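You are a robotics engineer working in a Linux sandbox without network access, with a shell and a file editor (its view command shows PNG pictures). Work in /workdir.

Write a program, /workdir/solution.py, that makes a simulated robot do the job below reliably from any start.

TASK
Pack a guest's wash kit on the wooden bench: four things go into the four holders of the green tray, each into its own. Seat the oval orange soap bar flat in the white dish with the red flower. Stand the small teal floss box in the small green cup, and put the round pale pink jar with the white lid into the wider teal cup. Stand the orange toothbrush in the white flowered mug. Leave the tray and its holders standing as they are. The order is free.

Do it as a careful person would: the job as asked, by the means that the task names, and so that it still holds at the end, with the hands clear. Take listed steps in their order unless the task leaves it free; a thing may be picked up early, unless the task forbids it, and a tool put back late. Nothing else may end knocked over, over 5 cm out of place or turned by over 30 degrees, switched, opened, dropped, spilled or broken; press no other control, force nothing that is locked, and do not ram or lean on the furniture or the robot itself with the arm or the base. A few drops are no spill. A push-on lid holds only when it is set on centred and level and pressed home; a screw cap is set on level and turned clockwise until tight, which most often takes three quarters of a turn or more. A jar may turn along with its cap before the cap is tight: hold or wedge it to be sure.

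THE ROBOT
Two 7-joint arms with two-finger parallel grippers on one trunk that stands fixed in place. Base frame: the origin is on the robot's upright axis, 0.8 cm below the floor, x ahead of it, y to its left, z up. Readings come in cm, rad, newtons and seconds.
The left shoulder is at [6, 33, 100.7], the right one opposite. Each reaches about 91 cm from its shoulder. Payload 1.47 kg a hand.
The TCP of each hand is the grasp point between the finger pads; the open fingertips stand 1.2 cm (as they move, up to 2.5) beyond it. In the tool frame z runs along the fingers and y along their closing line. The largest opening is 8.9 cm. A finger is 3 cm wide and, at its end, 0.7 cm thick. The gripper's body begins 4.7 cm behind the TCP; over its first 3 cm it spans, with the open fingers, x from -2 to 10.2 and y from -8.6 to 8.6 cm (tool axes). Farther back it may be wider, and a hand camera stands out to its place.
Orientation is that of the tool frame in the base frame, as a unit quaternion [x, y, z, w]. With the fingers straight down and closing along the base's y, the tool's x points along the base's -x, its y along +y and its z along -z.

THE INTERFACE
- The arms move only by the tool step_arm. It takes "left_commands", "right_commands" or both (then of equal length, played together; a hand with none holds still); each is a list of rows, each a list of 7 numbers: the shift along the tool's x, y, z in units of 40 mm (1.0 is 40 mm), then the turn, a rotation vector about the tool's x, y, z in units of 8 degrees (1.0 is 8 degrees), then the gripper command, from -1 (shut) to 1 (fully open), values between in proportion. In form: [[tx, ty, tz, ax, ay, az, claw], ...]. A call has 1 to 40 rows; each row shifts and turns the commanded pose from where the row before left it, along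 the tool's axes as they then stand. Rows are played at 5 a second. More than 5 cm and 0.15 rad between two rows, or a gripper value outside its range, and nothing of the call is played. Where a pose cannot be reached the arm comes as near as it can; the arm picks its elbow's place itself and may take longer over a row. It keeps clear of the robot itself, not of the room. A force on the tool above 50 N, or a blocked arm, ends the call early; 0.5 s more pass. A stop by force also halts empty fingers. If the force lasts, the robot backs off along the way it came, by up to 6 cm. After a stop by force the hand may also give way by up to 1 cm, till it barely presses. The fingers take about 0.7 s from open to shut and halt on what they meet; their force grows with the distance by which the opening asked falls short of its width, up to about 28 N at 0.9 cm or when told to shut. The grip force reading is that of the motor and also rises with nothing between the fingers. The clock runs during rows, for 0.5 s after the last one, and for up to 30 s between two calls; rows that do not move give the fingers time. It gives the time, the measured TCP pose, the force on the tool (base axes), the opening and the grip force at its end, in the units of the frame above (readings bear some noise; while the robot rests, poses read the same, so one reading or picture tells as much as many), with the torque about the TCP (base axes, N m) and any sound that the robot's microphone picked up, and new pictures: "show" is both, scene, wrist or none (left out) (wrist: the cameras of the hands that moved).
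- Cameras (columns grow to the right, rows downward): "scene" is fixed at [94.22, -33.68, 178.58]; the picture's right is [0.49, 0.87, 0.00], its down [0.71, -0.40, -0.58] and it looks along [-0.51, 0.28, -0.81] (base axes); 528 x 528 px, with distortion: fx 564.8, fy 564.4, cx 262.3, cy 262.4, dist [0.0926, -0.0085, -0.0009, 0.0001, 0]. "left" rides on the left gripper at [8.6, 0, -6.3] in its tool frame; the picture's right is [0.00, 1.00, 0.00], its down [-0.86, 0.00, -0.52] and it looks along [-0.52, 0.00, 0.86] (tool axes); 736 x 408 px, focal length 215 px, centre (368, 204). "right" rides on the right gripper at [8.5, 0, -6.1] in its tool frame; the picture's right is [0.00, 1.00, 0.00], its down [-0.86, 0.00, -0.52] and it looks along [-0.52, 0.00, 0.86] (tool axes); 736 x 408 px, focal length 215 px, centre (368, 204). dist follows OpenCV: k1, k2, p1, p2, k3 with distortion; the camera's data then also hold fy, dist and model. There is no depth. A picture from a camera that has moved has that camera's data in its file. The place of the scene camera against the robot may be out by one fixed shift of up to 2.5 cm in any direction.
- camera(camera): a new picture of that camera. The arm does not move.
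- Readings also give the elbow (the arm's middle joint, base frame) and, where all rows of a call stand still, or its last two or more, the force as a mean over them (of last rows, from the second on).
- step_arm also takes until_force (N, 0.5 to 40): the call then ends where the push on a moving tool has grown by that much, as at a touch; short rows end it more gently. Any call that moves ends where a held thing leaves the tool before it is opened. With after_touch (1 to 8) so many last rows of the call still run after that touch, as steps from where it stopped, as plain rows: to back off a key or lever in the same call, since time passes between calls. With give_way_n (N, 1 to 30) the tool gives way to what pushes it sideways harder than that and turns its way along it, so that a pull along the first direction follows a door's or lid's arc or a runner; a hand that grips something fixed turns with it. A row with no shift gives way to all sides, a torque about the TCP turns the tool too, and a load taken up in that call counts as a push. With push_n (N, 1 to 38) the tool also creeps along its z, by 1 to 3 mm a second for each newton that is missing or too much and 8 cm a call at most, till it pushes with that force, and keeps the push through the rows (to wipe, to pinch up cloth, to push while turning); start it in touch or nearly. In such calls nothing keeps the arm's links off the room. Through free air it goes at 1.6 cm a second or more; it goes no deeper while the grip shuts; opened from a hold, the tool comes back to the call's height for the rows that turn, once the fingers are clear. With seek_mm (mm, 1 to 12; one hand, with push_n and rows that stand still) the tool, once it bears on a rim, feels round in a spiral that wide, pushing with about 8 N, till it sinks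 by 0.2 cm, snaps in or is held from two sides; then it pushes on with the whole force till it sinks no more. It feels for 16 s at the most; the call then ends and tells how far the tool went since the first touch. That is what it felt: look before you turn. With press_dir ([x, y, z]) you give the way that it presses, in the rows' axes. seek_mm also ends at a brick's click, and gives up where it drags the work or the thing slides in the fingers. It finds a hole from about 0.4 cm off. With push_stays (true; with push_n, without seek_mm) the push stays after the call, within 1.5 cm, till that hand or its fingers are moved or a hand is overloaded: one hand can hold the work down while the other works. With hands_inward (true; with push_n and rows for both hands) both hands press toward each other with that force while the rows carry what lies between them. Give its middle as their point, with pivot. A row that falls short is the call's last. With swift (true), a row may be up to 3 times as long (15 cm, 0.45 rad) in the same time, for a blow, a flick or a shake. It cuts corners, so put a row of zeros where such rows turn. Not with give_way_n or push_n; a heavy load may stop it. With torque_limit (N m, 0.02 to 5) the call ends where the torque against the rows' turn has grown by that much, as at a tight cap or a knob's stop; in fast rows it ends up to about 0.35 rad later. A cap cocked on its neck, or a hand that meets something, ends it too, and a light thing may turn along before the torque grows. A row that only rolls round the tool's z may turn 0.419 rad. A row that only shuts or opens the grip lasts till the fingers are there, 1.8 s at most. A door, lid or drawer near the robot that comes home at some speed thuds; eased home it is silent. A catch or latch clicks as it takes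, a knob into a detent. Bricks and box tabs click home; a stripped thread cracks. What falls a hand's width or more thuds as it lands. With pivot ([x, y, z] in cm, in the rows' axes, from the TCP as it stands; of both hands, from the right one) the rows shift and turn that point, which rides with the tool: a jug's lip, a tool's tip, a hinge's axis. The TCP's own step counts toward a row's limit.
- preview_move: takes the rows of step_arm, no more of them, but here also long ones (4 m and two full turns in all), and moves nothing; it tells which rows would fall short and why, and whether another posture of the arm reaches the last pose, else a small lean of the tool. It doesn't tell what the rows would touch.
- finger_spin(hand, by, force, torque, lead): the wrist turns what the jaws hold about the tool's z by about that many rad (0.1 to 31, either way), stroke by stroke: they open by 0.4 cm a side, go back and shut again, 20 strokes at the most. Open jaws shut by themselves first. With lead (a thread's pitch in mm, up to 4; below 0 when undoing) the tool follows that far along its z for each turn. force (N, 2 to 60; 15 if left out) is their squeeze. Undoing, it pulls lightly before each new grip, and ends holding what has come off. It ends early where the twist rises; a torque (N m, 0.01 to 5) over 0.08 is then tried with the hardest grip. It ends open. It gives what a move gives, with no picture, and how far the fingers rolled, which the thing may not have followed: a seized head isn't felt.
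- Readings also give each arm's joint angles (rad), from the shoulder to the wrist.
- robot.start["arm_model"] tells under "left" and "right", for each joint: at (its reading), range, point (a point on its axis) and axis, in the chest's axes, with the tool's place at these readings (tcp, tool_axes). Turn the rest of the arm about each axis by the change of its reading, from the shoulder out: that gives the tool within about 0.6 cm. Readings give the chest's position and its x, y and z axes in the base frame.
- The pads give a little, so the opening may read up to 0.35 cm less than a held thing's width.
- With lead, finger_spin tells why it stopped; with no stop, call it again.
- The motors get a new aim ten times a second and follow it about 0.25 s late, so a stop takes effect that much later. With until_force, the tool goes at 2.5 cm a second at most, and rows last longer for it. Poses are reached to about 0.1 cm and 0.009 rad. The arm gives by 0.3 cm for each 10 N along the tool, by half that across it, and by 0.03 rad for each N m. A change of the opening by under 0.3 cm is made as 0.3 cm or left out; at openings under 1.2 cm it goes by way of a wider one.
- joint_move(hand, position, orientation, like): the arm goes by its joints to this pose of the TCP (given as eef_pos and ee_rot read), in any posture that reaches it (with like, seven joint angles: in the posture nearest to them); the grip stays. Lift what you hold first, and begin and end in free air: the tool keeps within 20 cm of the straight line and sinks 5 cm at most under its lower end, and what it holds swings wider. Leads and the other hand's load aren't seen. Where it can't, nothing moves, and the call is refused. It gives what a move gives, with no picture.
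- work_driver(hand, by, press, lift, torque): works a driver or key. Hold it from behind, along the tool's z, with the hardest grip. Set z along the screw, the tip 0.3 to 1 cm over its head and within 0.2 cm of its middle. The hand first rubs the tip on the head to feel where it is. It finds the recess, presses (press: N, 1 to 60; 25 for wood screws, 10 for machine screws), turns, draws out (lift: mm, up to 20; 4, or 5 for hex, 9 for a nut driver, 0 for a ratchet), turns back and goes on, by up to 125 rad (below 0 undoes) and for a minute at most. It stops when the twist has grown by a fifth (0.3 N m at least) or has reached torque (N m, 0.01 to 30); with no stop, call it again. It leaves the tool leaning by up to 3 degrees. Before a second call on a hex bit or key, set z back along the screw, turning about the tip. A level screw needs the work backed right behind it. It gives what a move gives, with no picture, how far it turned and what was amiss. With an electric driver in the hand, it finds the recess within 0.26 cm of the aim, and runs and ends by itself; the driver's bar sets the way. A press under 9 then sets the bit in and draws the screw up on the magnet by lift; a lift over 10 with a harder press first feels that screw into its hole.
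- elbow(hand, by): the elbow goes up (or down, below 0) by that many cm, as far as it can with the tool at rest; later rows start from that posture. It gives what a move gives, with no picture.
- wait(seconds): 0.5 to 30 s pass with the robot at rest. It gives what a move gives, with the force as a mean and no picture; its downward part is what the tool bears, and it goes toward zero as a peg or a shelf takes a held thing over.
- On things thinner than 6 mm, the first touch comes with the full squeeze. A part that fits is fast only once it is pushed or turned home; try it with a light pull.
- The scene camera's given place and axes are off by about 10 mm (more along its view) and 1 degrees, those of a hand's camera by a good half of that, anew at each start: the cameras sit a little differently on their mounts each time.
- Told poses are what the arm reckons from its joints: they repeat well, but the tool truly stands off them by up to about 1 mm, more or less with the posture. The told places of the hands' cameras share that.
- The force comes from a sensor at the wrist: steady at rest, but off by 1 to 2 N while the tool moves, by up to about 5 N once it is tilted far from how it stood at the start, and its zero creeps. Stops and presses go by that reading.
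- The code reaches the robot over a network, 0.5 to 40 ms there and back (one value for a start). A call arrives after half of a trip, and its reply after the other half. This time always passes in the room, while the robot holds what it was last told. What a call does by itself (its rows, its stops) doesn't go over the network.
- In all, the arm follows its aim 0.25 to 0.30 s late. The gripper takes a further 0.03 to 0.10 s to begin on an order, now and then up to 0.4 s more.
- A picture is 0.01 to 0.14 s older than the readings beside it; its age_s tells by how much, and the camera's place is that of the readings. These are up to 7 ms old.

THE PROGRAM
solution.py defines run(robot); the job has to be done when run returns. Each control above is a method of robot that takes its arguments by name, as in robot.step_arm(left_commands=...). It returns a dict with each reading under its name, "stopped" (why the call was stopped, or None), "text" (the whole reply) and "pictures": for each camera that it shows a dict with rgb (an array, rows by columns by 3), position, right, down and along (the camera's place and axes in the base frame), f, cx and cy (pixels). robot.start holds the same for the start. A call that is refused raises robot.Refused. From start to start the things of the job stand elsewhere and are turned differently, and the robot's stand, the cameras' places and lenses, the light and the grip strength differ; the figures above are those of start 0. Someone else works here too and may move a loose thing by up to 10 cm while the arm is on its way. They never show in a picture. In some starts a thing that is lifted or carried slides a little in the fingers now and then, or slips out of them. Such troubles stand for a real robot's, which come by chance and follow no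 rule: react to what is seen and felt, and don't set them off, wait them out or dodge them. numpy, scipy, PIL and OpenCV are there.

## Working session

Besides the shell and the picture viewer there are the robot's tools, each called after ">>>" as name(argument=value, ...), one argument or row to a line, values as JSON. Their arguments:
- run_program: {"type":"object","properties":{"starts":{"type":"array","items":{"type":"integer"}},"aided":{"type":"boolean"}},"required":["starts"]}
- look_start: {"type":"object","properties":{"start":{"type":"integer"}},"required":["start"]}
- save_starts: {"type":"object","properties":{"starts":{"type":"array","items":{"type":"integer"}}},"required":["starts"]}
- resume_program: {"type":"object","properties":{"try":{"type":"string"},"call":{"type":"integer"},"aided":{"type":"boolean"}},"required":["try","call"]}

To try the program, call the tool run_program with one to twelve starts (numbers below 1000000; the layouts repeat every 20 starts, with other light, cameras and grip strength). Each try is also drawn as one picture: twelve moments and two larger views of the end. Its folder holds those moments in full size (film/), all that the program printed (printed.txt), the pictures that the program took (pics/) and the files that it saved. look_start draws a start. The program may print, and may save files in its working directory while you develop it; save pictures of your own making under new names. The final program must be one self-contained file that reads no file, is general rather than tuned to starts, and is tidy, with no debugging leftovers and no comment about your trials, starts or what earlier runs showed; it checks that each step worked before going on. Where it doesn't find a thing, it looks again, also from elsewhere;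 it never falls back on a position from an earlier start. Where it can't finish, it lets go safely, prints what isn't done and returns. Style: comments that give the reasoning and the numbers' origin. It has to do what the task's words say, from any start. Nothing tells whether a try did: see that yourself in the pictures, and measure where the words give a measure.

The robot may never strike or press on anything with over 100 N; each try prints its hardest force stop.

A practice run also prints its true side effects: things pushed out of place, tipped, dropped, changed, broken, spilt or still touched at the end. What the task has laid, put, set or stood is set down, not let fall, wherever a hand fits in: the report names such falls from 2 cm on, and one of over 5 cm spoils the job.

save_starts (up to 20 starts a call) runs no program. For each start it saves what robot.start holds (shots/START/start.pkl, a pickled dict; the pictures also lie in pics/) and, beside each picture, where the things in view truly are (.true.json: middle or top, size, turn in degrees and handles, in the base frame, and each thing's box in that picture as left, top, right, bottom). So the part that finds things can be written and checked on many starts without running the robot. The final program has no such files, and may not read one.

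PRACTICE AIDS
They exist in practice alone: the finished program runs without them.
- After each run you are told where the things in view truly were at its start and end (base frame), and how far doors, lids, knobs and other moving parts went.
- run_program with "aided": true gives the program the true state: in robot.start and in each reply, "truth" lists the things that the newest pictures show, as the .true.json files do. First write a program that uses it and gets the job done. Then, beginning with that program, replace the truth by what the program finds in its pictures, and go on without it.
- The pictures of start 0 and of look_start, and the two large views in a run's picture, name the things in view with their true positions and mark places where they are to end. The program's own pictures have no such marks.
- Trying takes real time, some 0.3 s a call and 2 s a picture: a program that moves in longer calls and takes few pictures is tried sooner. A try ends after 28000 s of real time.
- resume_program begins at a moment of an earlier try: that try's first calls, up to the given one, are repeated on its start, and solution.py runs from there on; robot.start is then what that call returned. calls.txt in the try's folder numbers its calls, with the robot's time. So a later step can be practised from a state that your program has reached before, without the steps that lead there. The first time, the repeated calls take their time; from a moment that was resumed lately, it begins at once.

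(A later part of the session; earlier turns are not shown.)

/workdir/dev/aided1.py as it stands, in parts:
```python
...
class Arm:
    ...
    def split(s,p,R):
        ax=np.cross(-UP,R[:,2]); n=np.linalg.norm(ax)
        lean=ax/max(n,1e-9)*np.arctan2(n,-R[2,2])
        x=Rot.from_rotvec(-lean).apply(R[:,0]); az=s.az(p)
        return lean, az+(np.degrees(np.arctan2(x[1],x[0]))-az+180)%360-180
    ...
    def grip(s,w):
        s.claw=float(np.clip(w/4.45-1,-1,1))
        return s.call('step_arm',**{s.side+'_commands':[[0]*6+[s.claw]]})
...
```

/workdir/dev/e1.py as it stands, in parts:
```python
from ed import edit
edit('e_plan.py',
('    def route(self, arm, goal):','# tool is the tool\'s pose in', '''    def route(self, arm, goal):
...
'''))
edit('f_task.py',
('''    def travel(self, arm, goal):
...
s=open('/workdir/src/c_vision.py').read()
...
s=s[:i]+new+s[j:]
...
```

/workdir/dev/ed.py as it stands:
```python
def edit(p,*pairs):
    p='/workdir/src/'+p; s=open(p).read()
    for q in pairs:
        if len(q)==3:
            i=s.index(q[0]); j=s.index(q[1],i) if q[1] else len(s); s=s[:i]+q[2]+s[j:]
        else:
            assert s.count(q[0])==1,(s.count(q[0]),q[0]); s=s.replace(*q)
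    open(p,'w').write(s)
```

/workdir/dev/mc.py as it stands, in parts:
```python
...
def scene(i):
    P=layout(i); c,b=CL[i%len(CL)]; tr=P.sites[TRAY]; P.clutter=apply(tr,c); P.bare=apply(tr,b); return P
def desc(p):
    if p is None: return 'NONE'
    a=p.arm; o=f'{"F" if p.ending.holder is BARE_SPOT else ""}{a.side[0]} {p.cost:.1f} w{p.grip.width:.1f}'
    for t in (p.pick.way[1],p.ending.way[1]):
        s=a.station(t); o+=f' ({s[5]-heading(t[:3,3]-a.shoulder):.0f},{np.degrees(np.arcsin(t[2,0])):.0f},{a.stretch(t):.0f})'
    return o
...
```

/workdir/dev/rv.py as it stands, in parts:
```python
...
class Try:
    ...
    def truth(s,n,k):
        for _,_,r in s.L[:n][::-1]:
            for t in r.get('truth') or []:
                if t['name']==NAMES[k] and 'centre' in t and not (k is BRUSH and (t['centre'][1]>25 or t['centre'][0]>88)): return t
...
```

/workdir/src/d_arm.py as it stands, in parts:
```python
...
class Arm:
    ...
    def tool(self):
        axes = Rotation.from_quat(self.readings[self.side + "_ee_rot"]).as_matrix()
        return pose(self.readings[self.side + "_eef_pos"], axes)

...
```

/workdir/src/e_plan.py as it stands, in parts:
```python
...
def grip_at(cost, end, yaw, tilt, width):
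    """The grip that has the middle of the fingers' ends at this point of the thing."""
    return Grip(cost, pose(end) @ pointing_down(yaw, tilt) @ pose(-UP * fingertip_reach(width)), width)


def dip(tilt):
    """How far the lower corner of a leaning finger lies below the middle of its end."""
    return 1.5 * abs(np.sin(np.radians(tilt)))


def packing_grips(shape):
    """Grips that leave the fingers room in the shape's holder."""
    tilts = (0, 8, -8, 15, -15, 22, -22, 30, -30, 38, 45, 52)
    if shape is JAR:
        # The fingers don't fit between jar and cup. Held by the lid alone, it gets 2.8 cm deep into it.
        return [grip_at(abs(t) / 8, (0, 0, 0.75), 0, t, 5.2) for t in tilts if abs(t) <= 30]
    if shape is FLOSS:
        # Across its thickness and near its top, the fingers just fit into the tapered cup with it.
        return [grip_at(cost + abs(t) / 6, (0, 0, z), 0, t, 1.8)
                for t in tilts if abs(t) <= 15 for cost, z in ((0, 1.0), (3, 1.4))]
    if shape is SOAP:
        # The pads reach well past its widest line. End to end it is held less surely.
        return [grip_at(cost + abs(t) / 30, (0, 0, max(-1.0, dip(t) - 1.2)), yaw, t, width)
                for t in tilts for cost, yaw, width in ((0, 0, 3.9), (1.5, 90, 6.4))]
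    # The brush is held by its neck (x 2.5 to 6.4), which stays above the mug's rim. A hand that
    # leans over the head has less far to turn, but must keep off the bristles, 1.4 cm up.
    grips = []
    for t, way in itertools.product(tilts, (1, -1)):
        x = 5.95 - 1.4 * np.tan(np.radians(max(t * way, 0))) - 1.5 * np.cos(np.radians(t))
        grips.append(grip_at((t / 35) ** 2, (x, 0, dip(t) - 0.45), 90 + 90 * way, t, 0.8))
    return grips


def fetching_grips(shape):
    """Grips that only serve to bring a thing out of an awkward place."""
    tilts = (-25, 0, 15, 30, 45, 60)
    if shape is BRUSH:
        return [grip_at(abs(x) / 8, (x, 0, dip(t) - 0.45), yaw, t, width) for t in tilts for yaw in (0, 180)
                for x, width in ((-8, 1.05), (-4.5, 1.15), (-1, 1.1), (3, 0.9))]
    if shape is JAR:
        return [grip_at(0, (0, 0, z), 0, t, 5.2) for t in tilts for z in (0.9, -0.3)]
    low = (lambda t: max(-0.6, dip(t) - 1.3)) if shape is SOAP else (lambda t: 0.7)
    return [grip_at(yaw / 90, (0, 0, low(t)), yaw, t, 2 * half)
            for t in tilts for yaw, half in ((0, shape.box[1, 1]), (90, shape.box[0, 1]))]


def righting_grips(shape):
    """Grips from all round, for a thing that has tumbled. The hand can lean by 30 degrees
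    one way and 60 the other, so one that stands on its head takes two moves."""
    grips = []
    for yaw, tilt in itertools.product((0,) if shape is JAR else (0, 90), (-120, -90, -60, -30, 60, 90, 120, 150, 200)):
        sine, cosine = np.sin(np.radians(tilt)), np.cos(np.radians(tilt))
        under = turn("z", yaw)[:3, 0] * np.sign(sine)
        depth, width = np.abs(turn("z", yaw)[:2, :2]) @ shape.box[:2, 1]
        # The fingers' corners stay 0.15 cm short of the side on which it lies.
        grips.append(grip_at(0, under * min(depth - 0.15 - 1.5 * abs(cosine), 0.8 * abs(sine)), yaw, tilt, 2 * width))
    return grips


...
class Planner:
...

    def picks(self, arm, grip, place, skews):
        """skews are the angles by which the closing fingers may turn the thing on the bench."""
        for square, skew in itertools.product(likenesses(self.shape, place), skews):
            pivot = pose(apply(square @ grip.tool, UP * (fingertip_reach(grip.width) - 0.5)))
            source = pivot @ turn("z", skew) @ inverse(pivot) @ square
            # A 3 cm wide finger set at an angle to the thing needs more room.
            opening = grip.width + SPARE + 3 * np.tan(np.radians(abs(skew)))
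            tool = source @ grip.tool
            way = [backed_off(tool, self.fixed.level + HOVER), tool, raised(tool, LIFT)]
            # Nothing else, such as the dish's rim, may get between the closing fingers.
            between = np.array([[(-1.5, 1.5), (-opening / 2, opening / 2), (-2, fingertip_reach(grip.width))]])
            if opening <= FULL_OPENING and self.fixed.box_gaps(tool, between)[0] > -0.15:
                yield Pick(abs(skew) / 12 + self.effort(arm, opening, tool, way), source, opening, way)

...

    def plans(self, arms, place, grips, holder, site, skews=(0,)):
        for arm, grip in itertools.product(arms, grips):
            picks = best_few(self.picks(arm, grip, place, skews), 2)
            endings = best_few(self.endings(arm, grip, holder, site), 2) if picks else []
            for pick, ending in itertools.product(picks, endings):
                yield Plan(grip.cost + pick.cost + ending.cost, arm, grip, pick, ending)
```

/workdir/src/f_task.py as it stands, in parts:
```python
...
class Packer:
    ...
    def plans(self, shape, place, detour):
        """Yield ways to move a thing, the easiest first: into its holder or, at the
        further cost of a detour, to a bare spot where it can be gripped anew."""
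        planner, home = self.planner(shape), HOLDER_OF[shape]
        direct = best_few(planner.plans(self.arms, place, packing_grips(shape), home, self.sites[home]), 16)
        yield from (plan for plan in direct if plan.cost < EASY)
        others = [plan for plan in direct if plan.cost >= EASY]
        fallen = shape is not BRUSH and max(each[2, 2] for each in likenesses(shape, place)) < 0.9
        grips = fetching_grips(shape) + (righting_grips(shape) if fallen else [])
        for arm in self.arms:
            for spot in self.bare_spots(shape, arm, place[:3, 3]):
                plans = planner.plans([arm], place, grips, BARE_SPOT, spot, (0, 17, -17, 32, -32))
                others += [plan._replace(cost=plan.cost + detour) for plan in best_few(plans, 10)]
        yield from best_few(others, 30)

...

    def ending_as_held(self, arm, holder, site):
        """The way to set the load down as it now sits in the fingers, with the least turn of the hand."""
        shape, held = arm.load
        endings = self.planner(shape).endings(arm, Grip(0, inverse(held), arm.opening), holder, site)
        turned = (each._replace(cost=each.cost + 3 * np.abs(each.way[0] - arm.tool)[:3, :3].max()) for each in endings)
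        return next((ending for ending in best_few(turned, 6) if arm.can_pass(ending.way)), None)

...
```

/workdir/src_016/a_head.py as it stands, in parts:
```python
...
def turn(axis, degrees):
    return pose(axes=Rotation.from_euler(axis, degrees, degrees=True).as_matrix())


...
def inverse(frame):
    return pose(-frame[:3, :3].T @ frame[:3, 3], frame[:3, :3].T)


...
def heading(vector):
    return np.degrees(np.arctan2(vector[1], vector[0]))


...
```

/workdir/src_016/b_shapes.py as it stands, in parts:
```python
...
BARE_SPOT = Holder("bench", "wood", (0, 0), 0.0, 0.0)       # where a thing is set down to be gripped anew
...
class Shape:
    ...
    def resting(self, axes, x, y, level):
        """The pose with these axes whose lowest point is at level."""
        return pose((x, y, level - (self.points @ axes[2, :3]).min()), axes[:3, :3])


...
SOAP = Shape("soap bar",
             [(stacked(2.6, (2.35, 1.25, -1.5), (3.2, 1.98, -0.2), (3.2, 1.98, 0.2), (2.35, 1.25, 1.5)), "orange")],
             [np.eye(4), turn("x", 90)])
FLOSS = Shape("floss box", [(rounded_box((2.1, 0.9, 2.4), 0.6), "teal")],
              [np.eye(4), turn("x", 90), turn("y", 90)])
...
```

>>> run_program(
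  starts=[131,133,134,137,139,140],
  aided=true,
)

```text
start 131: the program ran to its end; ended at 433 s after 266 calls; force stops 0; side effects: none; picture: runs/019_start131/film.png
truly, at the start (base frame, cm): dental floss box middle [63.4, -31.9, 87.7], turned -144.0 degrees; honey soap bar middle [61.0, 47.5, 86.8], turned 92.0 degrees; flower dish top [56.1, 12.6, 86.3], turned 1.0 degrees; lip balm jar middle [54.3, 30.6, 87.2], turned -89.0 degrees; mixing cup middle [66.1, 13.7, 89.2], turned -89.0 degrees; toothbrush middle [62.2, -24.4, 86.1], turned -15.0 degrees; rose mug top [65.3, 0.2, 86.3], turned -89.0 degrees; lip balm jar lid middle [54.3, 30.6, 88.7], turned -89.0 degrees; flowered soap dish middle [56.1, 12.6, 86.9], turned 1.0 degrees; dosing cup middle [55.3, 0.1, 88.7], turned -89.0 degrees; peg tray middle [60.7, 7.7, 88.3], turned -89.0 degrees; flowered tooth mug middle [65.3, 0.2, 91.0], turned -89.0 degrees
truly, at the end (base frame, cm): dental floss box middle [55.4, 0.1, 88.6], turned -135.0 degrees; honey soap bar middle [55.9, 14.9, 87.8], turned 79.0 degrees; flower dish top [56.1, 12.6, 86.3], turned 1.0 degrees; lip balm jar middle [66.0, 13.7, 88.1], turned -6.0 degrees; mixing cup middle [66.0, 13.7, 89.2], turned -89.0 degrees; toothbrush middle [67.1, 0.5, 95.2], turned 14.0 degrees; toothbrush middle [54.5, 55.8, 85.9], turned -89.0 degrees; dosing cup middle [55.3, 0.2, 88.7], turned -89.0 degrees; flowered tooth mug middle [65.3, 0.2, 91.0], turned -89.0 degrees; flowered soap dish middle [56.1, 12.6, 86.9], turned 1.0 degrees; comb middle [80.3, 49.9, 85.5], turned -94.0 degrees; open tin of wood wax middle [75.9, 64.4, 86.4], turned -89.0 degrees; lip balm jar lid middle [66.0, 13.7, 89.6], turned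 -6.0 degrees; wax spatula middle [83.1, -25.5, 85.5], turned -93.0 degrees
truly, parts that move: left bench top drawer slides from 0 (shut) to 343 (open) mm: 0 at the start, 0 to 0 on the way, 0 at the end; battery tester switch turns from -7 (shut) to 7 (open) degrees: -7 at the start, -7 to -7 on the way, -7 at the end

start 133: the program ran to its end; ended at 432 s after 260 calls; force stops 0; side effects: none; picture: runs/019_start133/film.png
truly, at the start (base frame, cm): dental floss box middle [63.1, -14.7, 89.0], turned 77.0 degrees; dosing cup top [49.6, 0.0, 87.5], turned -83.0 degrees; honey soap bar middle [68.4, 37.3, 88.1], turned 4.0 degrees; flower dish top [49.1, 12.5, 87.6], turned 7.0 degrees; lip balm jar middle [45.5, 30.2, 88.5], turned -83.0 degrees; mixing cup middle [58.9, 14.6, 90.5], turned -83.0 degrees; toothbrush middle [49.0, -16.6, 87.4], turned -81.0 degrees; rose mug top [59.5, 1.1, 87.6], turned -83.0 degrees; lip balm jar lid middle [45.5, 30.2, 90.0], turned -83.0 degrees; flowered soap dish middle [49.1, 12.5, 88.2], turned 7.0 degrees; dosing cup middle [49.6, 0.0, 90.0], turned -83.0 degrees; peg tray middle [54.2, 8.0, 89.6], turned -83.0 degrees
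truly, at the end (base frame, cm): dental floss box middle [49.3, -0.1, 89.9], turned 46.0 degrees; honey soap bar middle [49.2, 12.6, 89.1], turned -84.0 degrees; flower dish top [49.1, 12.5, 87.6], turned 7.0 degrees; lip balm jar middle [60.0, 12.1, 89.4], turned -10.0 degrees; mixing cup middle [60.0, 12.1, 90.5], turned -81.0 degrees; toothbrush middle [61.3, 1.8, 96.5], turned 14.0 degrees; toothbrush middle [43.1, 55.3, 87.2], turned -83.0 degrees; dosing cup middle [49.4, -0.1, 90.0], turned -84.0 degrees; comb middle [69.4, 52.1, 86.8], turned -88.0 degrees; open tin of wood wax middle [63.5, 66.0, 87.7], turned -83.0 degrees; flowered tooth mug middle [59.5, 1.1, 92.3], turned -83.0 degrees; flowered soap dish middle [49.1, 12.5, 88.2], turned 7.0 degrees; left bench top drawer middle [53.5, 63.3, 74.2], slid to 0.0 (shut 0.0, open 34.3); lip balm jar lid middle [60.0, 12.1, 90.9], turned -10.0 degrees; toothbrush middle [78.2, 52.3, 87.4], turned -80.0 degrees
truly, parts that move: left bench top drawer slides from 0 (shut) to 343 (open) mm: 0 at the start, 0 to 0 on the way, 0 at the end; battery tester switch turns from -7 (shut) to 7 (open) degrees: -7 at the start, -7 to -7 on the way, -7 at the end; battery tester bay spring contact slides from 0 (shut) to 3 (open) mm: -0 at the start, -0 to -0 on the way, -0 at the end; ultraviolet steriliser start button slides from 0 (shut) to 3 (open) mm: -0 at the start, -0 to -0 on the way, -0 at the end

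start 134: the program ran to its end; ended at 431 s after 274 calls; force stops 0; side effects: none; picture: runs/019_start134/film.png
truly, at the start (base frame, cm): dental floss box middle [67.3, -27.1, 87.8], turned -65.0 degrees; dosing cup top [54.7, -1.2, 86.3], turned -88.0 degrees; honey soap bar middle [75.6, 24.0, 86.9], turned -110.0 degrees; flower dish top [55.3, 11.4, 86.4], turned 2.0 degrees; lip balm jar middle [53.1, 29.3, 87.3], turned -88.0 degrees; mixing cup middle [65.2, 12.7, 89.3], turned -88.0 degrees; toothbrush middle [71.4, -15.3, 86.2], turned 52.0 degrees; rose mug top [64.7, -0.8, 86.4], turned -88.0 degrees; lip balm jar lid middle [53.1, 29.3, 88.8], turned -88.0 degrees; flowered soap dish middle [55.3, 11.4, 87.0], turned 2.0 degrees; dosing cup middle [54.7, -1.2, 88.8], turned -88.0 degrees; peg tray middle [59.9, 6.5, 88.4], turned -88.0 degrees; flowered tooth mug middle [64.7, -0.8, 91.1], turned -88.0 degrees
truly, at the end (base frame, cm): dental floss box middle [54.5, -1.1, 88.7], turned 45.0 degrees; dosing cup top [54.7, -1.1, 86.3], turned -88.0 degrees; honey soap bar middle [55.3, 11.2, 87.9], turned -88.0 degrees; flower dish top [55.3, 11.4, 86.4], turned 2.0 degrees; lip balm jar middle [65.2, 12.7, 88.2], turned -101.0 degrees; mixing cup middle [65.2, 12.7, 89.3], turned -88.0 degrees; toothbrush middle [66.8, -0.5, 95.2], turned 9.0 degrees; toothbrush middle [52.7, 54.5, 86.0], turned -88.0 degrees; dosing cup middle [54.7, -1.1, 88.8], turned -88.0 degrees; comb middle [78.6, 49.3, 85.6], turned -93.0 degrees; flowered tooth mug middle [64.7, -0.8, 91.1], turned -88.0 degrees; open tin of wood wax middle [73.8, 63.6, 86.5], turned -88.0 degrees; flowered soap dish middle [55.3, 11.4, 87.0], turned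 2.0 degrees; lip balm jar lid middle [65.2, 12.7, 89.7], turned -101.0 degrees; left bench top drawer middle [63.6, 61.7, 73.0], slid to 0.0 (shut 0.0, open 34.3); wax spatula middle [83.2, -26.1, 85.6], turned -92.0 degrees
truly, parts that move: left bench top drawer slides from 0 (shut) to 343 (open) mm: 0 at the start, 0 to 0 on the way, 0 at the end; battery tester switch turns from -7 (shut) to 7 (open) degrees: -7 at the start, -7 to -7 on the way, -7 at the end; battery tester bay spring contact slides from 0 (shut) to 3 (open) mm: -0 at the start, -0 to -0 on the way, -0 at the end

start 137: the program ran to its end; ended at 872 s after 521 calls; force stops 0; side effects: none; picture: runs/019_start137/film.png
truly, at the start (base frame, cm): dental floss box middle [69.2, -24.8, 87.8], turned -109.0 degrees; honey soap bar middle [70.2, 19.2, 86.9], turned 161.0 degrees; flower dish top [56.6, 4.6, 86.4], turned -7.0 degrees; lip balm jar middle [57.2, 22.6, 87.2], turned -97.0 degrees; mixing cup middle [66.7, 4.4, 89.3], turned -97.0 degrees; toothbrush middle [46.7, -28.6, 86.2], turned 111.0 degrees; lip balm jar lid middle [57.2, 22.6, 88.7], turned -97.0 degrees; flowered soap dish middle [56.6, 4.6, 86.9], turned -7.0 degrees; dosing cup middle [54.2, -7.7, 88.8], turned -97.0 degrees; peg tray middle [60.5, -0.9, 88.4], turned -97.0 degrees; flowered tooth mug middle [64.1, -8.9, 91.0], turned -97.0 degrees
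truly, at the end (base frame, cm): dental floss box middle [54.2, -7.8, 88.7], turned 136.0 degrees; dosing cup top [54.2, -7.7, 86.3], turned -95.0 degrees; honey soap bar middle [56.8, 4.5, 87.9], turned -99.0 degrees; flower dish top [56.7, 4.6, 86.4], turned -6.0 degrees; mixing cup middle [66.8, 4.5, 89.3], turned -96.0 degrees; toothbrush middle [65.6, -7.7, 95.3], turned 31.0 degrees; rose mug top [64.3, -8.8, 86.4], turned -96.0 degrees; toothbrush middle [60.7, 47.6, 86.0], turned -97.0 degrees; dosing cup middle [54.2, -7.7, 88.8], turned -95.0 degrees; flowered tooth mug middle [64.3, -8.8, 91.0], turned -96.0 degrees; wax spatula middle [78.5, -36.7, 85.5], turned -101.0 degrees; flowered soap dish middle [56.7, 4.6, 86.9], turned -6.0 degrees; blush brush middle [81.5, -45.1, 86.7], turned -92.0 degrees; rinsing beaker middle [81.2, -22.4, 90.4], turned -97.0 degrees
truly, parts that move: left bench top drawer slides from 0 (shut) to 343 (open) mm: 0 at the start, 0 to 0 on the way, 0 at the end; battery tester switch turns from -7 (shut) to 7 (open) degrees: -7 at the start, -7 to -7 on the way, -7 at the end; battery tester bay spring contact slides from 0 (shut) to 3 (open) mm: -0 at the start, -0 to -0 on the way, -0 at the end; ultrasonic cleaner start button slides from 0 (shut) to 3 (open) mm: -0 at the start, -0 to -0 on the way, -0 at the end; ultraviolet steriliser start button slides from 0 (shut) to 3 (open) mm: -0 at the start, -0 to -0 on the way, -0 at the end; ultraviolet steriliser lid turns from 0 (shut) to 105 (open) degrees: -0 at the start, -0 to -0 on the way, -0 at the end; battery charger switch turns from -7 (shut) to 7 (open) degrees: -7 at the start, -7 to -7 on the way, -7 at the end; wax warmer dial turns from 0 (shut) to 180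 (open) degrees: 0 at the start, 0 to 0 on the way, 0 at the end

start 139: the program ran to its end; ended at 451 s after 270 calls; force stops 0; side effects: none; picture: runs/019_start139/film.png
truly, at the start (base frame, cm): dental floss box middle [49.4, -17.5, 88.5], turned -37.0 degrees; dosing cup top [55.9, -1.5, 87.0], turned -89.0 degrees; honey soap bar middle [67.0, 41.7, 87.6], turned -136.0 degrees; flower dish top [56.6, 11.0, 87.1], turned 1.0 degrees; lip balm jar middle [54.7, 29.0, 87.9], turned -89.0 degrees; mixing cup middle [66.6, 12.3, 90.0], turned -89.0 degrees; toothbrush middle [68.9, -40.1, 86.9], turned 15.0 degrees; rose mug top [65.9, -1.3, 87.1], turned -89.0 degrees; dosing cup middle [55.9, -1.5, 89.5], turned -89.0 degrees; lip balm jar lid middle [54.7, 29.0, 89.4], turned -89.0 degrees; flowered soap dish middle [56.6, 11.0, 87.6], turned 1.0 degrees; flowered tooth mug middle [65.9, -1.3, 91.7], turned -89.0 degrees; peg tray middle [61.2, 6.1, 89.1], turned -89.0 degrees
truly, at the end (base frame, cm): dental floss box middle [55.8, -1.4, 89.4], turned 45.0 degrees; dosing cup top [55.9, -1.4, 87.0], turned -89.0 degrees; honey soap bar middle [56.7, 11.1, 88.6], turned -91.0 degrees; flower dish top [56.6, 11.0, 87.1], turned 1.0 degrees; mixing cup middle [66.6, 12.2, 90.0], turned -89.0 degrees; toothbrush middle [67.4, -0.5, 96.0], turned 30.0 degrees; rose mug top [65.9, -1.3, 87.1], turned -89.0 degrees; toothbrush middle [54.7, 54.2, 86.6], turned -89.0 degrees; dosing cup middle [55.9, -1.4, 89.5], turned -89.0 degrees; flowered tooth mug middle [65.9, -1.3, 91.7], turned -89.0 degrees; comb middle [80.5, 48.6, 86.3], turned -94.0 degrees; flowered soap dish middle [56.6, 11.0, 87.6], turned 1.0 degrees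; open tin of wood wax middle [76.0, 63.0, 87.2], turned -89.0 degrees; lip balm jar lid middle [66.6, 12.2, 90.3], turned -95.0 degrees; wax spatula middle [83.9, -26.9, 86.2], turned -93.0 degrees; left bench top drawer middle [65.8, 61.3, 73.7], slid to 0.0 (shut 0.0, open 34.3)
truly, parts that move: left bench top drawer slides from 0 (shut) to 343 (open) mm: 0 at the start, 0 to 0 on the way, 0 at the end; battery tester switch turns from -7 (shut) to 7 (open) degrees: -7 at the start, -7 to -7 on the way, -7 at the end; water main lever turns from 0 (shut) to 90 (open) degrees: 90 at the start, 90 to 90 on the way, 90 at the end; wax warmer dial turns from 0 (shut) to 180 (open) degrees: 0 at the start, 0 to 0 on the way, 0 at the end; brush washer button button slides from 0 (shut) to 3 (open) mm: -0 at the start, -0 to -0 on the way, -0 at the end

start 140: the program ran to its end; ended at 446 s after 290 calls; force stops 0; side effects: none; picture: runs/019_start140/film.png
truly, at the start (base frame, cm): dental floss box middle [54.7, -34.1, 89.3], turned 118.0 degrees; dosing cup top [50.9, -10.0, 87.8], turned -96.0 degrees; honey soap bar middle [54.3, 33.8, 88.4], turned -28.0 degrees; flower dish top [53.1, 2.3, 87.9], turned -6.0 degrees; lip balm jar middle [53.3, 20.4, 88.8], turned -96.0 degrees; mixing cup middle [63.1, 2.3, 90.8], turned -96.0 degrees; toothbrush middle [48.7, -43.3, 87.7], turned 30.0 degrees; rose mug top [60.8, -11.0, 87.9], turned -96.0 degrees; dosing cup middle [50.9, -10.0, 90.3], turned -96.0 degrees; lip balm jar lid middle [53.3, 20.4, 90.3], turned -96.0 degrees; flowered soap dish middle [53.1, 2.3, 88.5], turned -6.0 degrees; flowered tooth mug middle [60.8, -11.0, 92.6], turned -96.0 degrees; peg tray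 middle [57.1, -3.1, 89.9], turned -96.0 degrees
truly, at the end (base frame, cm): dental floss box middle [50.9, -10.1, 90.3], turned -135.0 degrees; dosing cup top [50.9, -10.1, 87.8], turned -96.0 degrees; honey soap bar middle [53.1, 3.4, 89.4], turned -92.0 degrees; flower dish top [53.1, 2.4, 87.9], turned -6.0 degrees; lip balm jar middle [63.3, 2.0, 89.7], turned -128.0 degrees; mixing cup middle [63.3, 2.0, 90.8], turned -95.0 degrees; toothbrush middle [62.7, -10.7, 96.8], turned 16.0 degrees; rose mug top [60.8, -11.0, 87.9], turned -96.0 degrees; toothbrush middle [56.3, 45.4, 87.5], turned -96.0 degrees; dosing cup middle [50.9, -10.1, 90.3], turned -96.0 degrees; flowered tooth mug middle [60.8, -11.0, 92.6], turned -96.0 degrees; wax spatula middle [75.7, -38.6, 87.1], turned -100.0 degrees; flowered soap dish middle [53.1, 2.4, 88.5], turned -6.0 degrees; blush brush middle [78.9, -46.9, 88.3], turned -91.0 degrees; lip balm jar lid middle [63.3, 2.0, 91.2], turned -128.0 degrees; rinsing beaker middle [78.1, -24.3, 91.9], turned -96.0 degrees
truly, parts that move: left bench top drawer slides from 0 (shut) to 343 (open) mm: 0 at the start, 0 to 0 on the way, 0 at the end; battery tester switch turns from -7 (shut) to 7 (open) degrees: -7 at the start, -7 to -7 on the way, -7 at the end; right bench top drawer slides from 0 (shut) to 343 (open) mm: 0 at the start, 0 to 0 on the way, 0 at the end
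```

```bash
cd /workdir/dev && python sm.py 19 24
```

```text
== 131 soap bar d [-0.2  2.3] z 2.5 tilt 0 266 calls
   [47 95s] DROP jar [ 5.21  9.9  14.43] -> [ 5.17 16.38  1.89] tilt 0
   The jar: it slipped from the fingers.
   [104 174s] DROP soap bar [-4.62  5.01 10.46] -> [-4.76  7.31  2.49] tilt 0
   The soap bar: it slipped from the fingers.
   [126 206s] DROP floss box [ -5.66 -20.81   8.37] -> [ -4.23 -20.     2.39] tilt 0
   The floss box: it slipped from the fingers.
   [176 286s] DROP toothbrush [  6.68 -12.59  29.04] -> [ 12.77 -13.13   0.59] tilt 90
   The toothbrush: it slipped from the fingers.
   [216 357s] lowered True bench [ 59.37 -19.29] (-14,30,37) short -0.07
== 133 OK 260 calls
   [47 99s] DROP jar [ 5.22  7.72 14.4 ] -> [4.46 9.49 2.27] tilt 0
   The jar: it slipped from the fingers.
   [162 274s] DROP toothbrush [  6.16 -21.06  22.17] -> [ 14.32 -16.9    0.77] tilt 0
   The toothbrush: it slipped from the fingers.
   [190 316s] lowered True bench [ 56.88 -21.28] (-13,30,34) short 0.00
   [205 335s] stop: stopped in row 7 (right hand): the held thing left the tool; the commanded pose is now the
   The toothbrush: it slipped from the fingers.
   [220 353s] SLID toothbrush [ 0.41 -0.36 -0.02] tilt 90 vs 0 w 0.8
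== 134 OK 274 calls
   [46 94s] DROP jar [ 5.31 20.96  7.53] -> [ 5.28 20.19  1.91] tilt 0
   The jar: it slipped from the fingers.
   [92 158s] DROP soap bar [ 0.72 19.85 11.02] -> [ 3.76 22.64  1.51] tilt 0
   The soap bar: it slipped from the fingers.
   [139 231s] DROP floss box [ -5.64 -15.22  14.39] -> [ -0.93 -22.82   2.41] tilt 0
   The floss box: it slipped from the fingers.
   [204 318s] lowered True bench [ 60.61 -28.5 ] (-5,15,42) short 0.04
   [220 340s] DROP toothbrush [  5.89 -30.09  10.63] -> [  2.25 -29.14   0.61] tilt 179
   The toothbrush: it slipped from the fingers.
== 137 jar d [-19.3 -17.4] z -83.4 tilt 89 521 calls
   [46 95s] DROP jar [-0.38 14.09 14.5 ] -> [-11.68 -13.4  -83.39] tilt 90
   The jar: it slipped from the fingers.
   The jar: it is nowhere to be seen.
   The soap bar: the fingers met something on their way down.
   The soap bar: the fingers did not close on it as planned.
   [192 319s] lowered True bench [57.93 33.52] (-1,15,39) short 0.01
   [207 340s] DROP soap bar [-5.99 33.96  4.86] -> [-5.96 34.08  1.51] tilt 0
   The soap bar: it slipped from the fingers.
   [228 376s] SLID soap bar [0.05 0.06 0.04] tilt 5 vs 1 w 6.31
   [253 414s] DROP floss box [ -5.6  -20.79   8.36] -> [ -6.29 -19.92   0.91] tilt 90
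   The floss box: it slipped from the fingers.
   The floss box: the fingers did not close on it as planned.
   [297 500s] SLID floss box [0.5  0.49 0.82] tilt 90 vs 90 w 4.61
   [306 517s] lowered True bench [60.16 33.65] (-31,-30,60) short 1.32
   [324 553s] SLID floss box [ 0.07 -0.01  0.85] tilt 1 vs 0 w 1.81
   [326 553s] load belief 0.52 [54.14 -7.75 96.25] err [-0.06  0.05  0.85] dyaw -0 tilt 1 fit 0.84 [54.09 -7.7  95.35] err [-0.11  0.1  -0.05] dyaw -0 tilt 1 turned 0 0 TAKEN
   [363 614s] DROP toothbrush [  6.11 -20.86  16.86] -> [ 11.97 -16.78   0.81] tilt 0
   The toothbrush: it slipped from the fingers.
   [387 650s] lowered True bench [ 58.24 -28.46] (-5,15,40) short -0.03
   The jar: it is nowhere to be seen.
== 139 OK 270 calls
   [46 94s] DROP jar [ 5.25 20.9   7.55] -> [10.38 21.15  2.58] tilt 90
   The jar: it slipped from the fingers.
   [71 134s] lowered True bench [53.   67.99] (53,0,53) short -0.02
   [169 300s] DROP floss box [ -5.64 -20.86   8.35] -> [ -6.9  -21.91   2.38] tilt 0
   The floss box: it slipped from the fingers.
   [217 368s] DROP toothbrush [  6.11 -20.97  12.5 ] -> [  4.81 -21.44   0.78] tilt 0
   The toothbrush: it slipped from the fingers.
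== 140 OK 290 calls
   [44 88s] stop: stopped in row 6 (left hand): the held thing left the tool; the commanded pose is now the
   The jar: it slipped from the fingers.
   [63 114s] DROP jar [ 5.34 20.95  9.58] -> [ 5.59 21.25  1.89] tilt 0
   The jar: it slipped from the fingers.
   [108 180s] SLID soap bar [ 0.01 -0.1  -0.08] tilt 5 vs 0 w 6.32
   [112 184s] DROP soap bar [-4.51  4.93 10.53] -> [-4.66  6.06  2.49] tilt 0
   The soap bar: it slipped from the fingers.
   [134 216s] DROP floss box [ -2.73 -25.6    8.3 ] -> [ -1.79 -26.91   2.39] tilt 0
   The floss box: it slipped from the fingers.
   [151 238s] SLID floss box [0.07 0.06 0.57] tilt 1 vs 0 w 1.79
   [154 241s] load belief 0.67 [50.73 -9.92 97.67] err [-0.07 -0.02  0.57] dyaw 0 tilt 1 fit 0.88 [50.81 -9.85 97.11] err [0.01 0.05 0.01] dyaw 0 tilt 1 turned 4 4 TAKEN
   The toothbrush: it is no longer where it was seen.
   [194 298s] stop: stopped in row 13 (right hand): the held thing left the tool; the commanded pose is now th
   The toothbrush: it slipped from the fingers.
   [212 323s] DROP toothbrush [  6.39 -21.    16.2 ] -> [ 10.95 -21.63   0.59] tilt 90
   The toothbrush: it slipped from the fingers.
   [236 356s] lowered True bench [ 57.2  -30.46] (-3,30,33) short -0.05
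```

```bash
cd /workdir/dev && grep -n "soap\|floss" ../runs/019_start137/out.txt | cut -c1-150 | head -60
```

```text
3:[29 61s] search soap bar 0.94 [70.18 19.24 86.89] err [-0.02  0.04 -0.01] dyaw 0 tilt 0
4:[29 61s] search floss box 0.99 [ 69.12 -24.86  87.79] err [-0.08 -0.06 -0.01] dyaw 0 tilt 0
32:[131 230s] search soap bar 1.00 [70.21 19.22 86.89] err [ 0.01  0.02 -0.01] dyaw 1 tilt 0
33:[132 230s] plan soap bar left 1.1 w6.4 (84,0,59)
34:[135 236s] confirm soap bar 1.00 shift 0.02 [70.22 19.24 86.89] err [ 0.02  0.04 -0.01] dyaw 1 tilt 0
35:The soap bar: the fingers met something on their way down.
36:[143 250s] search soap bar 0.99 [75.13 16.63 86.89] err [ 0.03  0.03 -0.01] dyaw -1 tilt 0
37:[144 250s] plan soap bar left 3.0 w4.0 (27,15,58)
38:[147 255s] confirm soap bar 1.00 shift 0.03 [75.16 16.62 86.89] err [ 0.06  0.02 -0.01] dyaw -1 tilt 0
39:[151 261s] confirm soap bar 1.00 shift 0.04 [75.16 16.58 86.89] err [ 0.06 -0.02 -0.01] dyaw -1 tilt 0
40:The soap bar: the fingers did not close on it as planned.
41:[158 271s] search soap bar 0.99 [75.12 16.66 86.89] err [ 0.02 -0.04 -0.01] dyaw 1 tilt 0
42:[159 271s] plan soap bar left 3.3 w4.0 (-36,15,59)
43:[162 276s] confirm soap bar 0.99 shift 0.04 [75.12 16.62 86.89] err [ 0.02 -0.08 -0.01] dyaw 1 tilt 0
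44:[166 282s] confirm soap bar 1.00 shift 0.04 [75.15 16.6  86.89] err [ 0.05 -0.1  -0.01] dyaw 1 tilt 0
45:The soap bar: the fingers did not close on it as planned.
46:[173 291s] search soap bar 1.00 [75.08 16.64 86.89] err [-0.02  0.04 -0.01] dyaw 0 tilt 0
47:[174 291s] plan soap bar left 4.2 w4.0 (-5,15,58)
48:[177 296s] confirm soap bar 1.00 shift 0.04 [75.09 16.68 86.89] err [-0.01  0.08 -0.01] dyaw 0 tilt 0
49:[181 302s] confirm soap bar 1.00 shift 0.06 [75.11 16.62 86.89] err [ 0.01  0.02 -0.01] dyaw 0 tilt 0
53:[196 323s] search soap bar 1.00 [58.44 33.48 86.89] err [ 0.04 -0.02 -0.01] dyaw 1 tilt 0
54:[197 323s] plan soap bar left 1.0 w6.4 (-90,0,46)
55:[200 329s] confirm soap bar 0.92 shift 0.08 [58.36 33.45 86.89] err [-0.04 -0.05 -0.01] dyaw 1 tilt 0
56:[204 335s] confirm soap bar 1.00 shift 0.20 [58.39 33.25 86.89] err [-0.01 -0.25 -0.01] dyaw 1 tilt 0
57:[207 340s] DROP soap bar [-5.99 33.96  4.86] -> [-5.96 34.08  1.51] tilt 0
58:The soap bar: it slipped from the fingers.
59:[213 351s] search soap bar 1.00 [60.41 33.64 86.89] err [ 0.01 -0.06 -0.01] dyaw 1 tilt 0
60:[214 351s] plan soap bar left 1.0 w6.4 (-90,0,48)
61:[217 357s] confirm soap bar 0.94 shift 0.09 [60.32 33.63 86.89] err [-0.08 -0.07 -0.01] dyaw 1 tilt 0
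62:[221 363s] confirm soap bar 1.00 shift 0.19 [60.35 33.45 86.89] err [-0.05 -0.25 -0.01] dyaw 1 tilt 0
65:[228 376s] SLID soap bar [0.05 0.06 0.04] tilt 5 vs 1 w 6.31
66:[229 378s] SLID soap bar [0.03 0.02 0.12] tilt 5 vs 0 w 6.31
68:[236 387s] seated soap bar 0.95 [56.63  4.53 87.58] err [-0.07  0.03 -0.32] dyaw -2 tilt 0
69:[241 396s] search floss box 0.99 [ 69.17 -24.88  87.79] err [-0.03 -0.08 -0.01] dyaw 1 tilt 0
70:[242 396s] plan floss box right 0.9 w1.8 (65,0,58)
71:[245 402s] confirm floss box 0.99 shift 0.16 [ 69.26 -24.75  87.79] err [ 0.06  0.05 -0.01] dyaw 1 tilt 0
72:[249 406s] confirm floss box 0.99 shift 0.05 [ 69.27 -24.7   87.79] err [ 0.07  0.1  -0.01] dyaw 1 tilt 0
74:[253 414s] DROP floss box [ -5.6  -20.79   8.36] -> [ -6.29 -19.92   0.91] tilt 90
75:The floss box: it slipped from the fingers.
76:[259 422s] search floss box 0.95 [ 51.94 -20.06  86.29] err [-0.06 -0.06 -0.01] dyaw -0 tilt 90
77:[265 436s] plan floss box left 11.1 w4.2 (35,60,46)
78:[268 441s] confirm floss box 1.00 shift 0.13 [ 52.05 -19.98  86.29] err [ 0.05  0.02 -0.01] dyaw -0 tilt 90
79:[273 450s] confirm floss box 1.00 shift 0.08 [ 51.97 -19.96  86.29] err [-0.03  0.04 -0.01] dyaw -0 tilt 90
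80:The floss box: the fingers did not close on it as planned.
81:[282 469s] search floss box 0.96 [ 52.29 -20.43  86.29] err [-0.11 -0.03 -0.01] dyaw 0 tilt 90
82:[288 483s] plan floss box left 11.9 w4.2 (41,60,48)
83:[291 489s] confirm floss box 1.00 shift 0.12 [ 52.39 -20.37  86.29] err [-0.01  0.03 -0.01] dyaw 0 tilt 90
84:[295 497s] confirm floss box 0.99 shift 0.09 [ 52.3  -20.33  86.29] err [-0.1   0.07 -0.01] dyaw 0 tilt 90
85:[297 500s] SLID floss box [0.5  0.49 0.82] tilt 90 vs 90 w 4.61
87:[298 509s] SLID floss box [0.49 0.45 0.86] tilt 17 vs 0 w 4.61
89:[301 510s] SLID floss box [0.48 0.41 0.92] tilt 17 vs 0 w 4.61
90:[302 511s] SLID floss box [0.47 0.45 0.8 ] tilt 16 vs 0 w 4.61
91:[303 512s] SLID floss box [0.46 0.45 0.8 ] tilt 16 vs 0 w 4.61
93:[312 531s] search floss box 0.96 [58.18 33.68 87.79] err [-0.02  0.08 -0.01] dyaw 2 tilt 0
94:[313 531s] plan floss box left 0.2 w1.8 (64,0,47)
95:[316 537s] confirm floss box 0.99 shift 0.07 [58.16 33.61 87.79] err [-0.04  0.01 -0.01] dyaw 2 tilt 0
96:[320 542s] confirm floss box 0.99 shift 0.04 [58.2  33.61 87.79] err [-0.    0.01 -0.01] dyaw 2 tilt 0
98:[324 553s] SLID floss box [ 0.07 -0.01  0.85] tilt 1 vs 0 w 1.81
102:[339 575s] seated floss box 0.84 [54.13 -7.85 88.55] err [-0.07 -0.05 -0.15] dyaw -0 tilt 0
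148:[509 852s] seated soap bar 0.92 [56.75  4.56 87.59] err [-0.05  0.06 -0.31] dyaw -1 tilt 0
```

```bash
cd /workdir/dev && cat > calls.py <<'E'
# calls.py RUN START THING ranges...
from rv import *
np.set_printoptions(precision=2,suppress=True,linewidth=200)
T=Try(sys.argv[1],sys.argv[2]); sh=eval(sys.argv[3])
for rg in sys.argv[4:]:
  a,b=map(int,rg.split('-'))
  for n in range(a,b+1):
    name,k,r=T.L[n-1]
    if 'time_s' not in r or name=='camera': continue
    side=k.get('hand') or [x for x in k if x.endswith('_commands')][0][:-9]; s=T.truth(n,sh); X=tool(r,side)
    print(n,r['time_s'],side[0],X[:3,3],'y',round(heading(X[:3,1])),'w',r[side+'_gripper_width'],r[side+'_contact_force'],(r['stopped'] or '')[:20],'|',s['centre'],s['yaw'],s['tilt'])
E
python calls.py 19 137 SOAP 136-139 149-154 164-168 179-184 271-276 294-298
```

```text
136 237.9 l [70.24 19.25 94.88] y -18 w 7.99 [0.1, 0.1, 0.2]  | [70.2, 19.2, 86.9] 161.0 0
137 240.9 l [70.27 19.25 89.91] y -18 w 7.99 [-0.4, 0.2, 1.5] stopped in row 12 (l | [75.1, 16.6, 86.9] 162.0 0
138 242.3 l [70.31 19.24 89.92] y -18 w 7.99 [0.0, 0.3, 0.7]  | [75.1, 16.6, 86.9] 162.0 0
139 244.4 l [70.24 19.27 94.87] y -18 w 7.99 [0.1, 0.0, -0.2]  | [75.1, 16.6, 86.9] 162.0 0
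149 259.5 l [74.29 16.43 89.61] y -77 w 7.41 [0.2, 0.2, 0.1]  | [75.1, 16.6, 86.9] 162.0 0
150 261.3 l [74.53 16.52 88.55] y -77 w 7.41 [0.3, -0.1, 0.2]  | [75.1, 16.6, 86.9] 162.0 0
152 263.0 l [74.54 16.52 88.57] y -77 w 5.08 [0.1, -0.1, 0.2]  | [75.1, 16.7, 86.9] 162.0 0
153 264.2 l [74.54 16.52 88.57] y -77 w 6.08 [0.3, -0.1, 0.2]  | [75.1, 16.7, 86.9] 162.0 0
154 266.6 l [72.87 16.16 94.86] y -77 w 6.08 [0.4, 0.1, 0.0]  | [75.1, 16.7, 86.9] 162.0 0
164 280.0 l [74.49 17.23 89.47] y -139 w 7.36 [0.0, 0.2, 0.0]  | [75.1, 16.7, 86.9] 162.0 0
165 281.5 l [74.75 17.   88.66] y -140 w 7.36 [0.1, 0.1, 0.1]  | [75.1, 16.7, 86.9] 162.0 0
167 283.1 l [74.76 17.   88.69] y -140 w 5.12 [-0.1, 0.1, 0.2]  | [75.1, 16.6, 86.9] 162.0 0
168 284.1 l [74.76 17.   88.69] y -140 w 6.12 [0.0, 0.1, 0.1]  | [75.1, 16.6, 86.9] 162.0 0
179 299.8 l [74.23 16.87 89.6 ] y -108 w 5.6 [0.2, 0.1, 0.1]  | [75.1, 16.6, 86.9] 162.0 0
180 301.6 l [74.54 16.87 88.59] y -108 w 5.6 [0.2, -0.1, 0.0]  | [75.1, 16.6, 86.9] 162.0 0
182 303.3 l [74.53 16.87 88.59] y -108 w 3.88 [0.2, -0.1, 0.0]  | [75.1, 16.7, 86.9] 162.0 0
183 305.1 l [74.5  16.9  91.16] y -108 w 3.88 [0.2, 0.1, -0.7]  | [75.1, 16.7, 89.4] 162.0 0
184 308.9 l [57.91 33.46 90.7 ] y -90 w 3.88 [0.4, -0.1, -0.9]  | [58.5, 33.5, 89.0] 180.0 0
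271 449.0 l [ 49.89 -19.16  88.19] y -105 w 7.6 [0.1, -0.6, -0.3] stopped in row 5 (le | [56.8, 4.5, 87.9] -99.0 0
272 450.3 l [ 49.82 -19.09  88.28] y -105 w 7.6 [0.0, -0.2, -0.3]  | [56.8, 4.5, 87.9] -99.0 0
274 452.1 l [ 49.85 -19.11  88.36] y -105 w 4.76 [-0.1, 0.0, 2.2]  | [56.8, 4.5, 87.9] -99.0 0
275 453.0 l [ 49.86 -19.12  88.25] y -105 w 5.75 [-0.1, -0.4, -0.2]  | [56.8, 4.5, 87.9] -99.0 0
276 456.0 l [ 40.82 -16.69  93.63] y -105 w 5.75 [0.0, -0.3, -0.1]  | [56.8, 4.5, 87.9] -99.0 0
294 496.9 l [ 50.58 -19.88  88.07] y -99 w 7.69 [-0.2, -0.3, -0.2]  | [56.8, 4.5, 87.9] -99.0 0
296 498.7 l [ 50.57 -19.88  88.08] y -99 w 4.61 [-0.4, -0.4, 0.0]  | [56.8, 4.5, 87.9] -99.0 0
297 500.4 l [ 50.5  -19.9   90.56] y -99 w 4.61 [-0.1, -0.2, -0.3]  | [56.8, 4.5, 87.9] -99.0 0
298 508.9 l [60.06 33.67 91.93] y -120 w 4.61 [0.1, 0.2, -0.2]  | [56.8, 4.5, 87.9] -99.0 0
```

```bash
cd /workdir/dev && cat > e4.py <<'E'
from ed import edit
edit('e_plan.py',
('    low = (lambda t:','\n\ndef righting_grips','''    if shape is FLOSS:
        return [grip_at(yaw / 90, (0, 0, 0.7), yaw, t, width) for t in tilts for yaw, width in ((0, 1.8), (90, 4.2))]
    return [grip_at(cost, (0, 0, max(-0.6, dip(t) - 1.3)), yaw, t, width) for t in tilts
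            for cost, yaw, width in ((0, 0, 3.9), (1, 90, 6.4), (2.5, 22, 4.55), (2.5, -22, 4.55))]
'''),
('''    def picks(self, arm, grip, place, skews):
        """skews are the angles by which the closing fingers may turn the thing on the bench."""
''','''    def picks(self, arm, grip, place, roughly):
        # The closing fingers square up what is narrow, though not exactly. What is wide stays askew.
        skews = (0, 17, -17, 32, -32) if roughly and grip.width < 2 else (0,)
'''),
('holder, site, skews=(0,)):','holder, site):'),
('self.picks(arm, grip, place, skews), 2)','self.picks(arm, grip, place, roughly=holder is BARE_SPOT), 2)'))
edit('f_task.py',(', spot, (0, 17, -17, 32, -32))',', spot)'))
E
python e4.py; cat mc2.py; (timeout 560 python mc2.py 1 > /tmp/m1.txt 2>&1 & timeout 560 python mc.py move 3 > /tmp/m2.txt 2>&1; wait); cut -c1-220 /tmp/m1.txt; tail -25 /tmp/m2.txt
```

```text
from mc import *
rng=np.random.default_rng(int(sys.argv[1])); res={}; t0=time.time(); N=0
for i in range(20):
    P=scene(i); tr=P.sites[TRAY]
    for sh,r in ((FLOSS,1),(FLOSS,2),(JAR,1),(JAR,2),(SOAP,1)):
        X0=P.places[sh]; tree=cKDTree(np.vstack([P.fixed_points(sh),P.clutter])[:,:2]); sg=np.sign(X0[1,3]-tr[1,3])
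        for _ in range(200):
            q=np.array([rng.uniform(-10,20),sg*rng.uniform(14,45),0]); X=sh.resting(turn('z',rng.uniform(0,360))@sh.rests[r],*apply(tr,q)[:2],P.level)
            if tree.query(apply(X,sh.filling)[:,:2])[0].min()>.5: break
        o=[]; det=3; X1=X
        for k in range(6):
            p=next(P.plans(sh,X,det),None); o.append(desc(p)); N+=1
            if p is None or p.ending.holder is not BARE_SPOT: break
            X=p.ending.way[1]@inverse(p.grip.tool); det=100
        kind='none' if p is None else len(o); res[sh.name,r,str(kind)]=res.get((sh.name,r,str(kind)),0)+1
        if p is None or len(o)>3: print(i,sh.name,r,X1[:2,3].round(),q[:2].round(),round(heading(X1[:3,2])),o)
print(sorted(res.items()),(time.time()-t0)/N)
12 floss box 1 [ 66. -25.] [  3. -35.] -34 ['Fr 24.4 w4.2 (-42,-0,55) (71,-0,50)', 'Fr 121.6 w4.2 (71,-0,50) (73,-0,51)', 'Fr 121.6 w4.2 (73,-0,51) (73,-0,51)', 'Fr 121.6 w4.2 (73,-0,51) (73,-0,51)', 'Fr 121.6 w4.2 (73,-
13 soap bar 1 [43. 23.] [-9. 16.] -103 ['Fl 21.7 w6.4 (-89,30,34) (-2,30,35)', 'Fl 115.1 w6.4 (-2,-0,48) (-2,-0,48)', 'Fl 115.1 w6.4 (-2,-0,48) (-2,-0,48)', 'Fl 115.1 w6.4 (-2,-0,48) (-2,-0,48)', 'Fl 115.1 w6.4 (-2,-0,48
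[(('floss box', 1, '2'), 9), (('floss box', 1, '3'), 10), (('floss box', 1, '6'), 1), (('floss box', 2, '2'), 14), (('floss box', 2, '3'), 6), (('jar', 1, '2'), 19), (('jar', 1, '3'), 1), (('jar', 2, '2'), 13), (('jar', 
2 toothbrush [ 81. -38.] tray [  9. -44.] yaw -107 Fr 14.9 w1.1 (-138,-25,61) (12,-25,61)
2 toothbrush [ 83. -34.] tray [ 12. -41.] yaw -103 Fr 15.6 w1.1 (46,30,62) (-101,30,59)
6 soap bar [77. 11.] tray [14. 11.] yaw -107 Fl 14.7 w6.4 (-0,15,61) (-1,15,51)
[(('floss box', 'direct'), 57), (('floss box', 'fetch'), 3), (('jar', 'direct'), 60), (('soap bar', 'direct'), 58), (('soap bar', 'fetch'), 1), (('soap bar', 'fetch+'), 1), (('toothbrush', 'direct'), 58), (('toothbrush', 'fetch+'), 2)]
```

```bash
cd /workdir/dev && tail -1 /tmp/m1.txt; cat > mc3.py <<'E'
from mc import *
for i,sh,xy,hd in ((12,FLOSS,(66,-25),-34),(13,SOAP,(43,23),-103)):
    P=scene(i); X=sh.resting(turn('z',hd+90)@sh.rests[1],*xy,P.level); det=3
    for k in range(3):
        ps=list(P.plans(sh,X,det)); print(k,X[:2,3],round(heading(X[:3,2])),len(ps))
        up=[p for p in ps if abs((p.ending.way[1]@inverse(p.grip.tool))[2,2])>.9]
        print('  best',desc(ps[0]),'| up',[desc(p) for p in up[:2]])
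        p=ps[0]; X=p.ending.way[1]@inverse(p.grip.tool); det=100
        if p.ending.holder is not BARE_SPOT: break
E
python mc3.py
```

```text
[(('floss box', 1, '2'), 9), (('floss box', 1, '3'), 10), (('floss box', 1, '6'), 1), (('floss box', 2, '2'), 14), (('floss box', 2, '3'), 6), (('jar', 1, '2'), 19), (('jar', 1, '3'), 1), (('jar', 2, '2'), 13), (('jar', 2, '3'), 7), (('soap bar', 1, '2'), 19), (('soap bar', 1, '6'), 1)] 0.7577608073579853
0 [ 66. -25.] -34 26
  best Fr 24.4 w4.2 (-42,-0,54) (71,-0,50) | up []
1 [ 59.47 -15.05] 90 24
  best Fr 121.6 w4.2 (71,-0,50) (73,-0,51) | up []
2 [ 60.56 -15.96] 90 24
  best Fr 121.6 w4.2 (73,-0,51) (73,-0,51) | up []
0 [43. 23.] -103 8
  best Fl 21.4 w6.4 (-89,30,34) (-2,30,35) | up []
1 [60.12 35.02] -180 16
  best Fl 115.1 w6.4 (-2,-0,48) (-2,-0,48) | up []
2 [60.12 35.02] -180 16
  best Fl 115.1 w6.4 (-2,-0,48) (-2,-0,48) | up []
```

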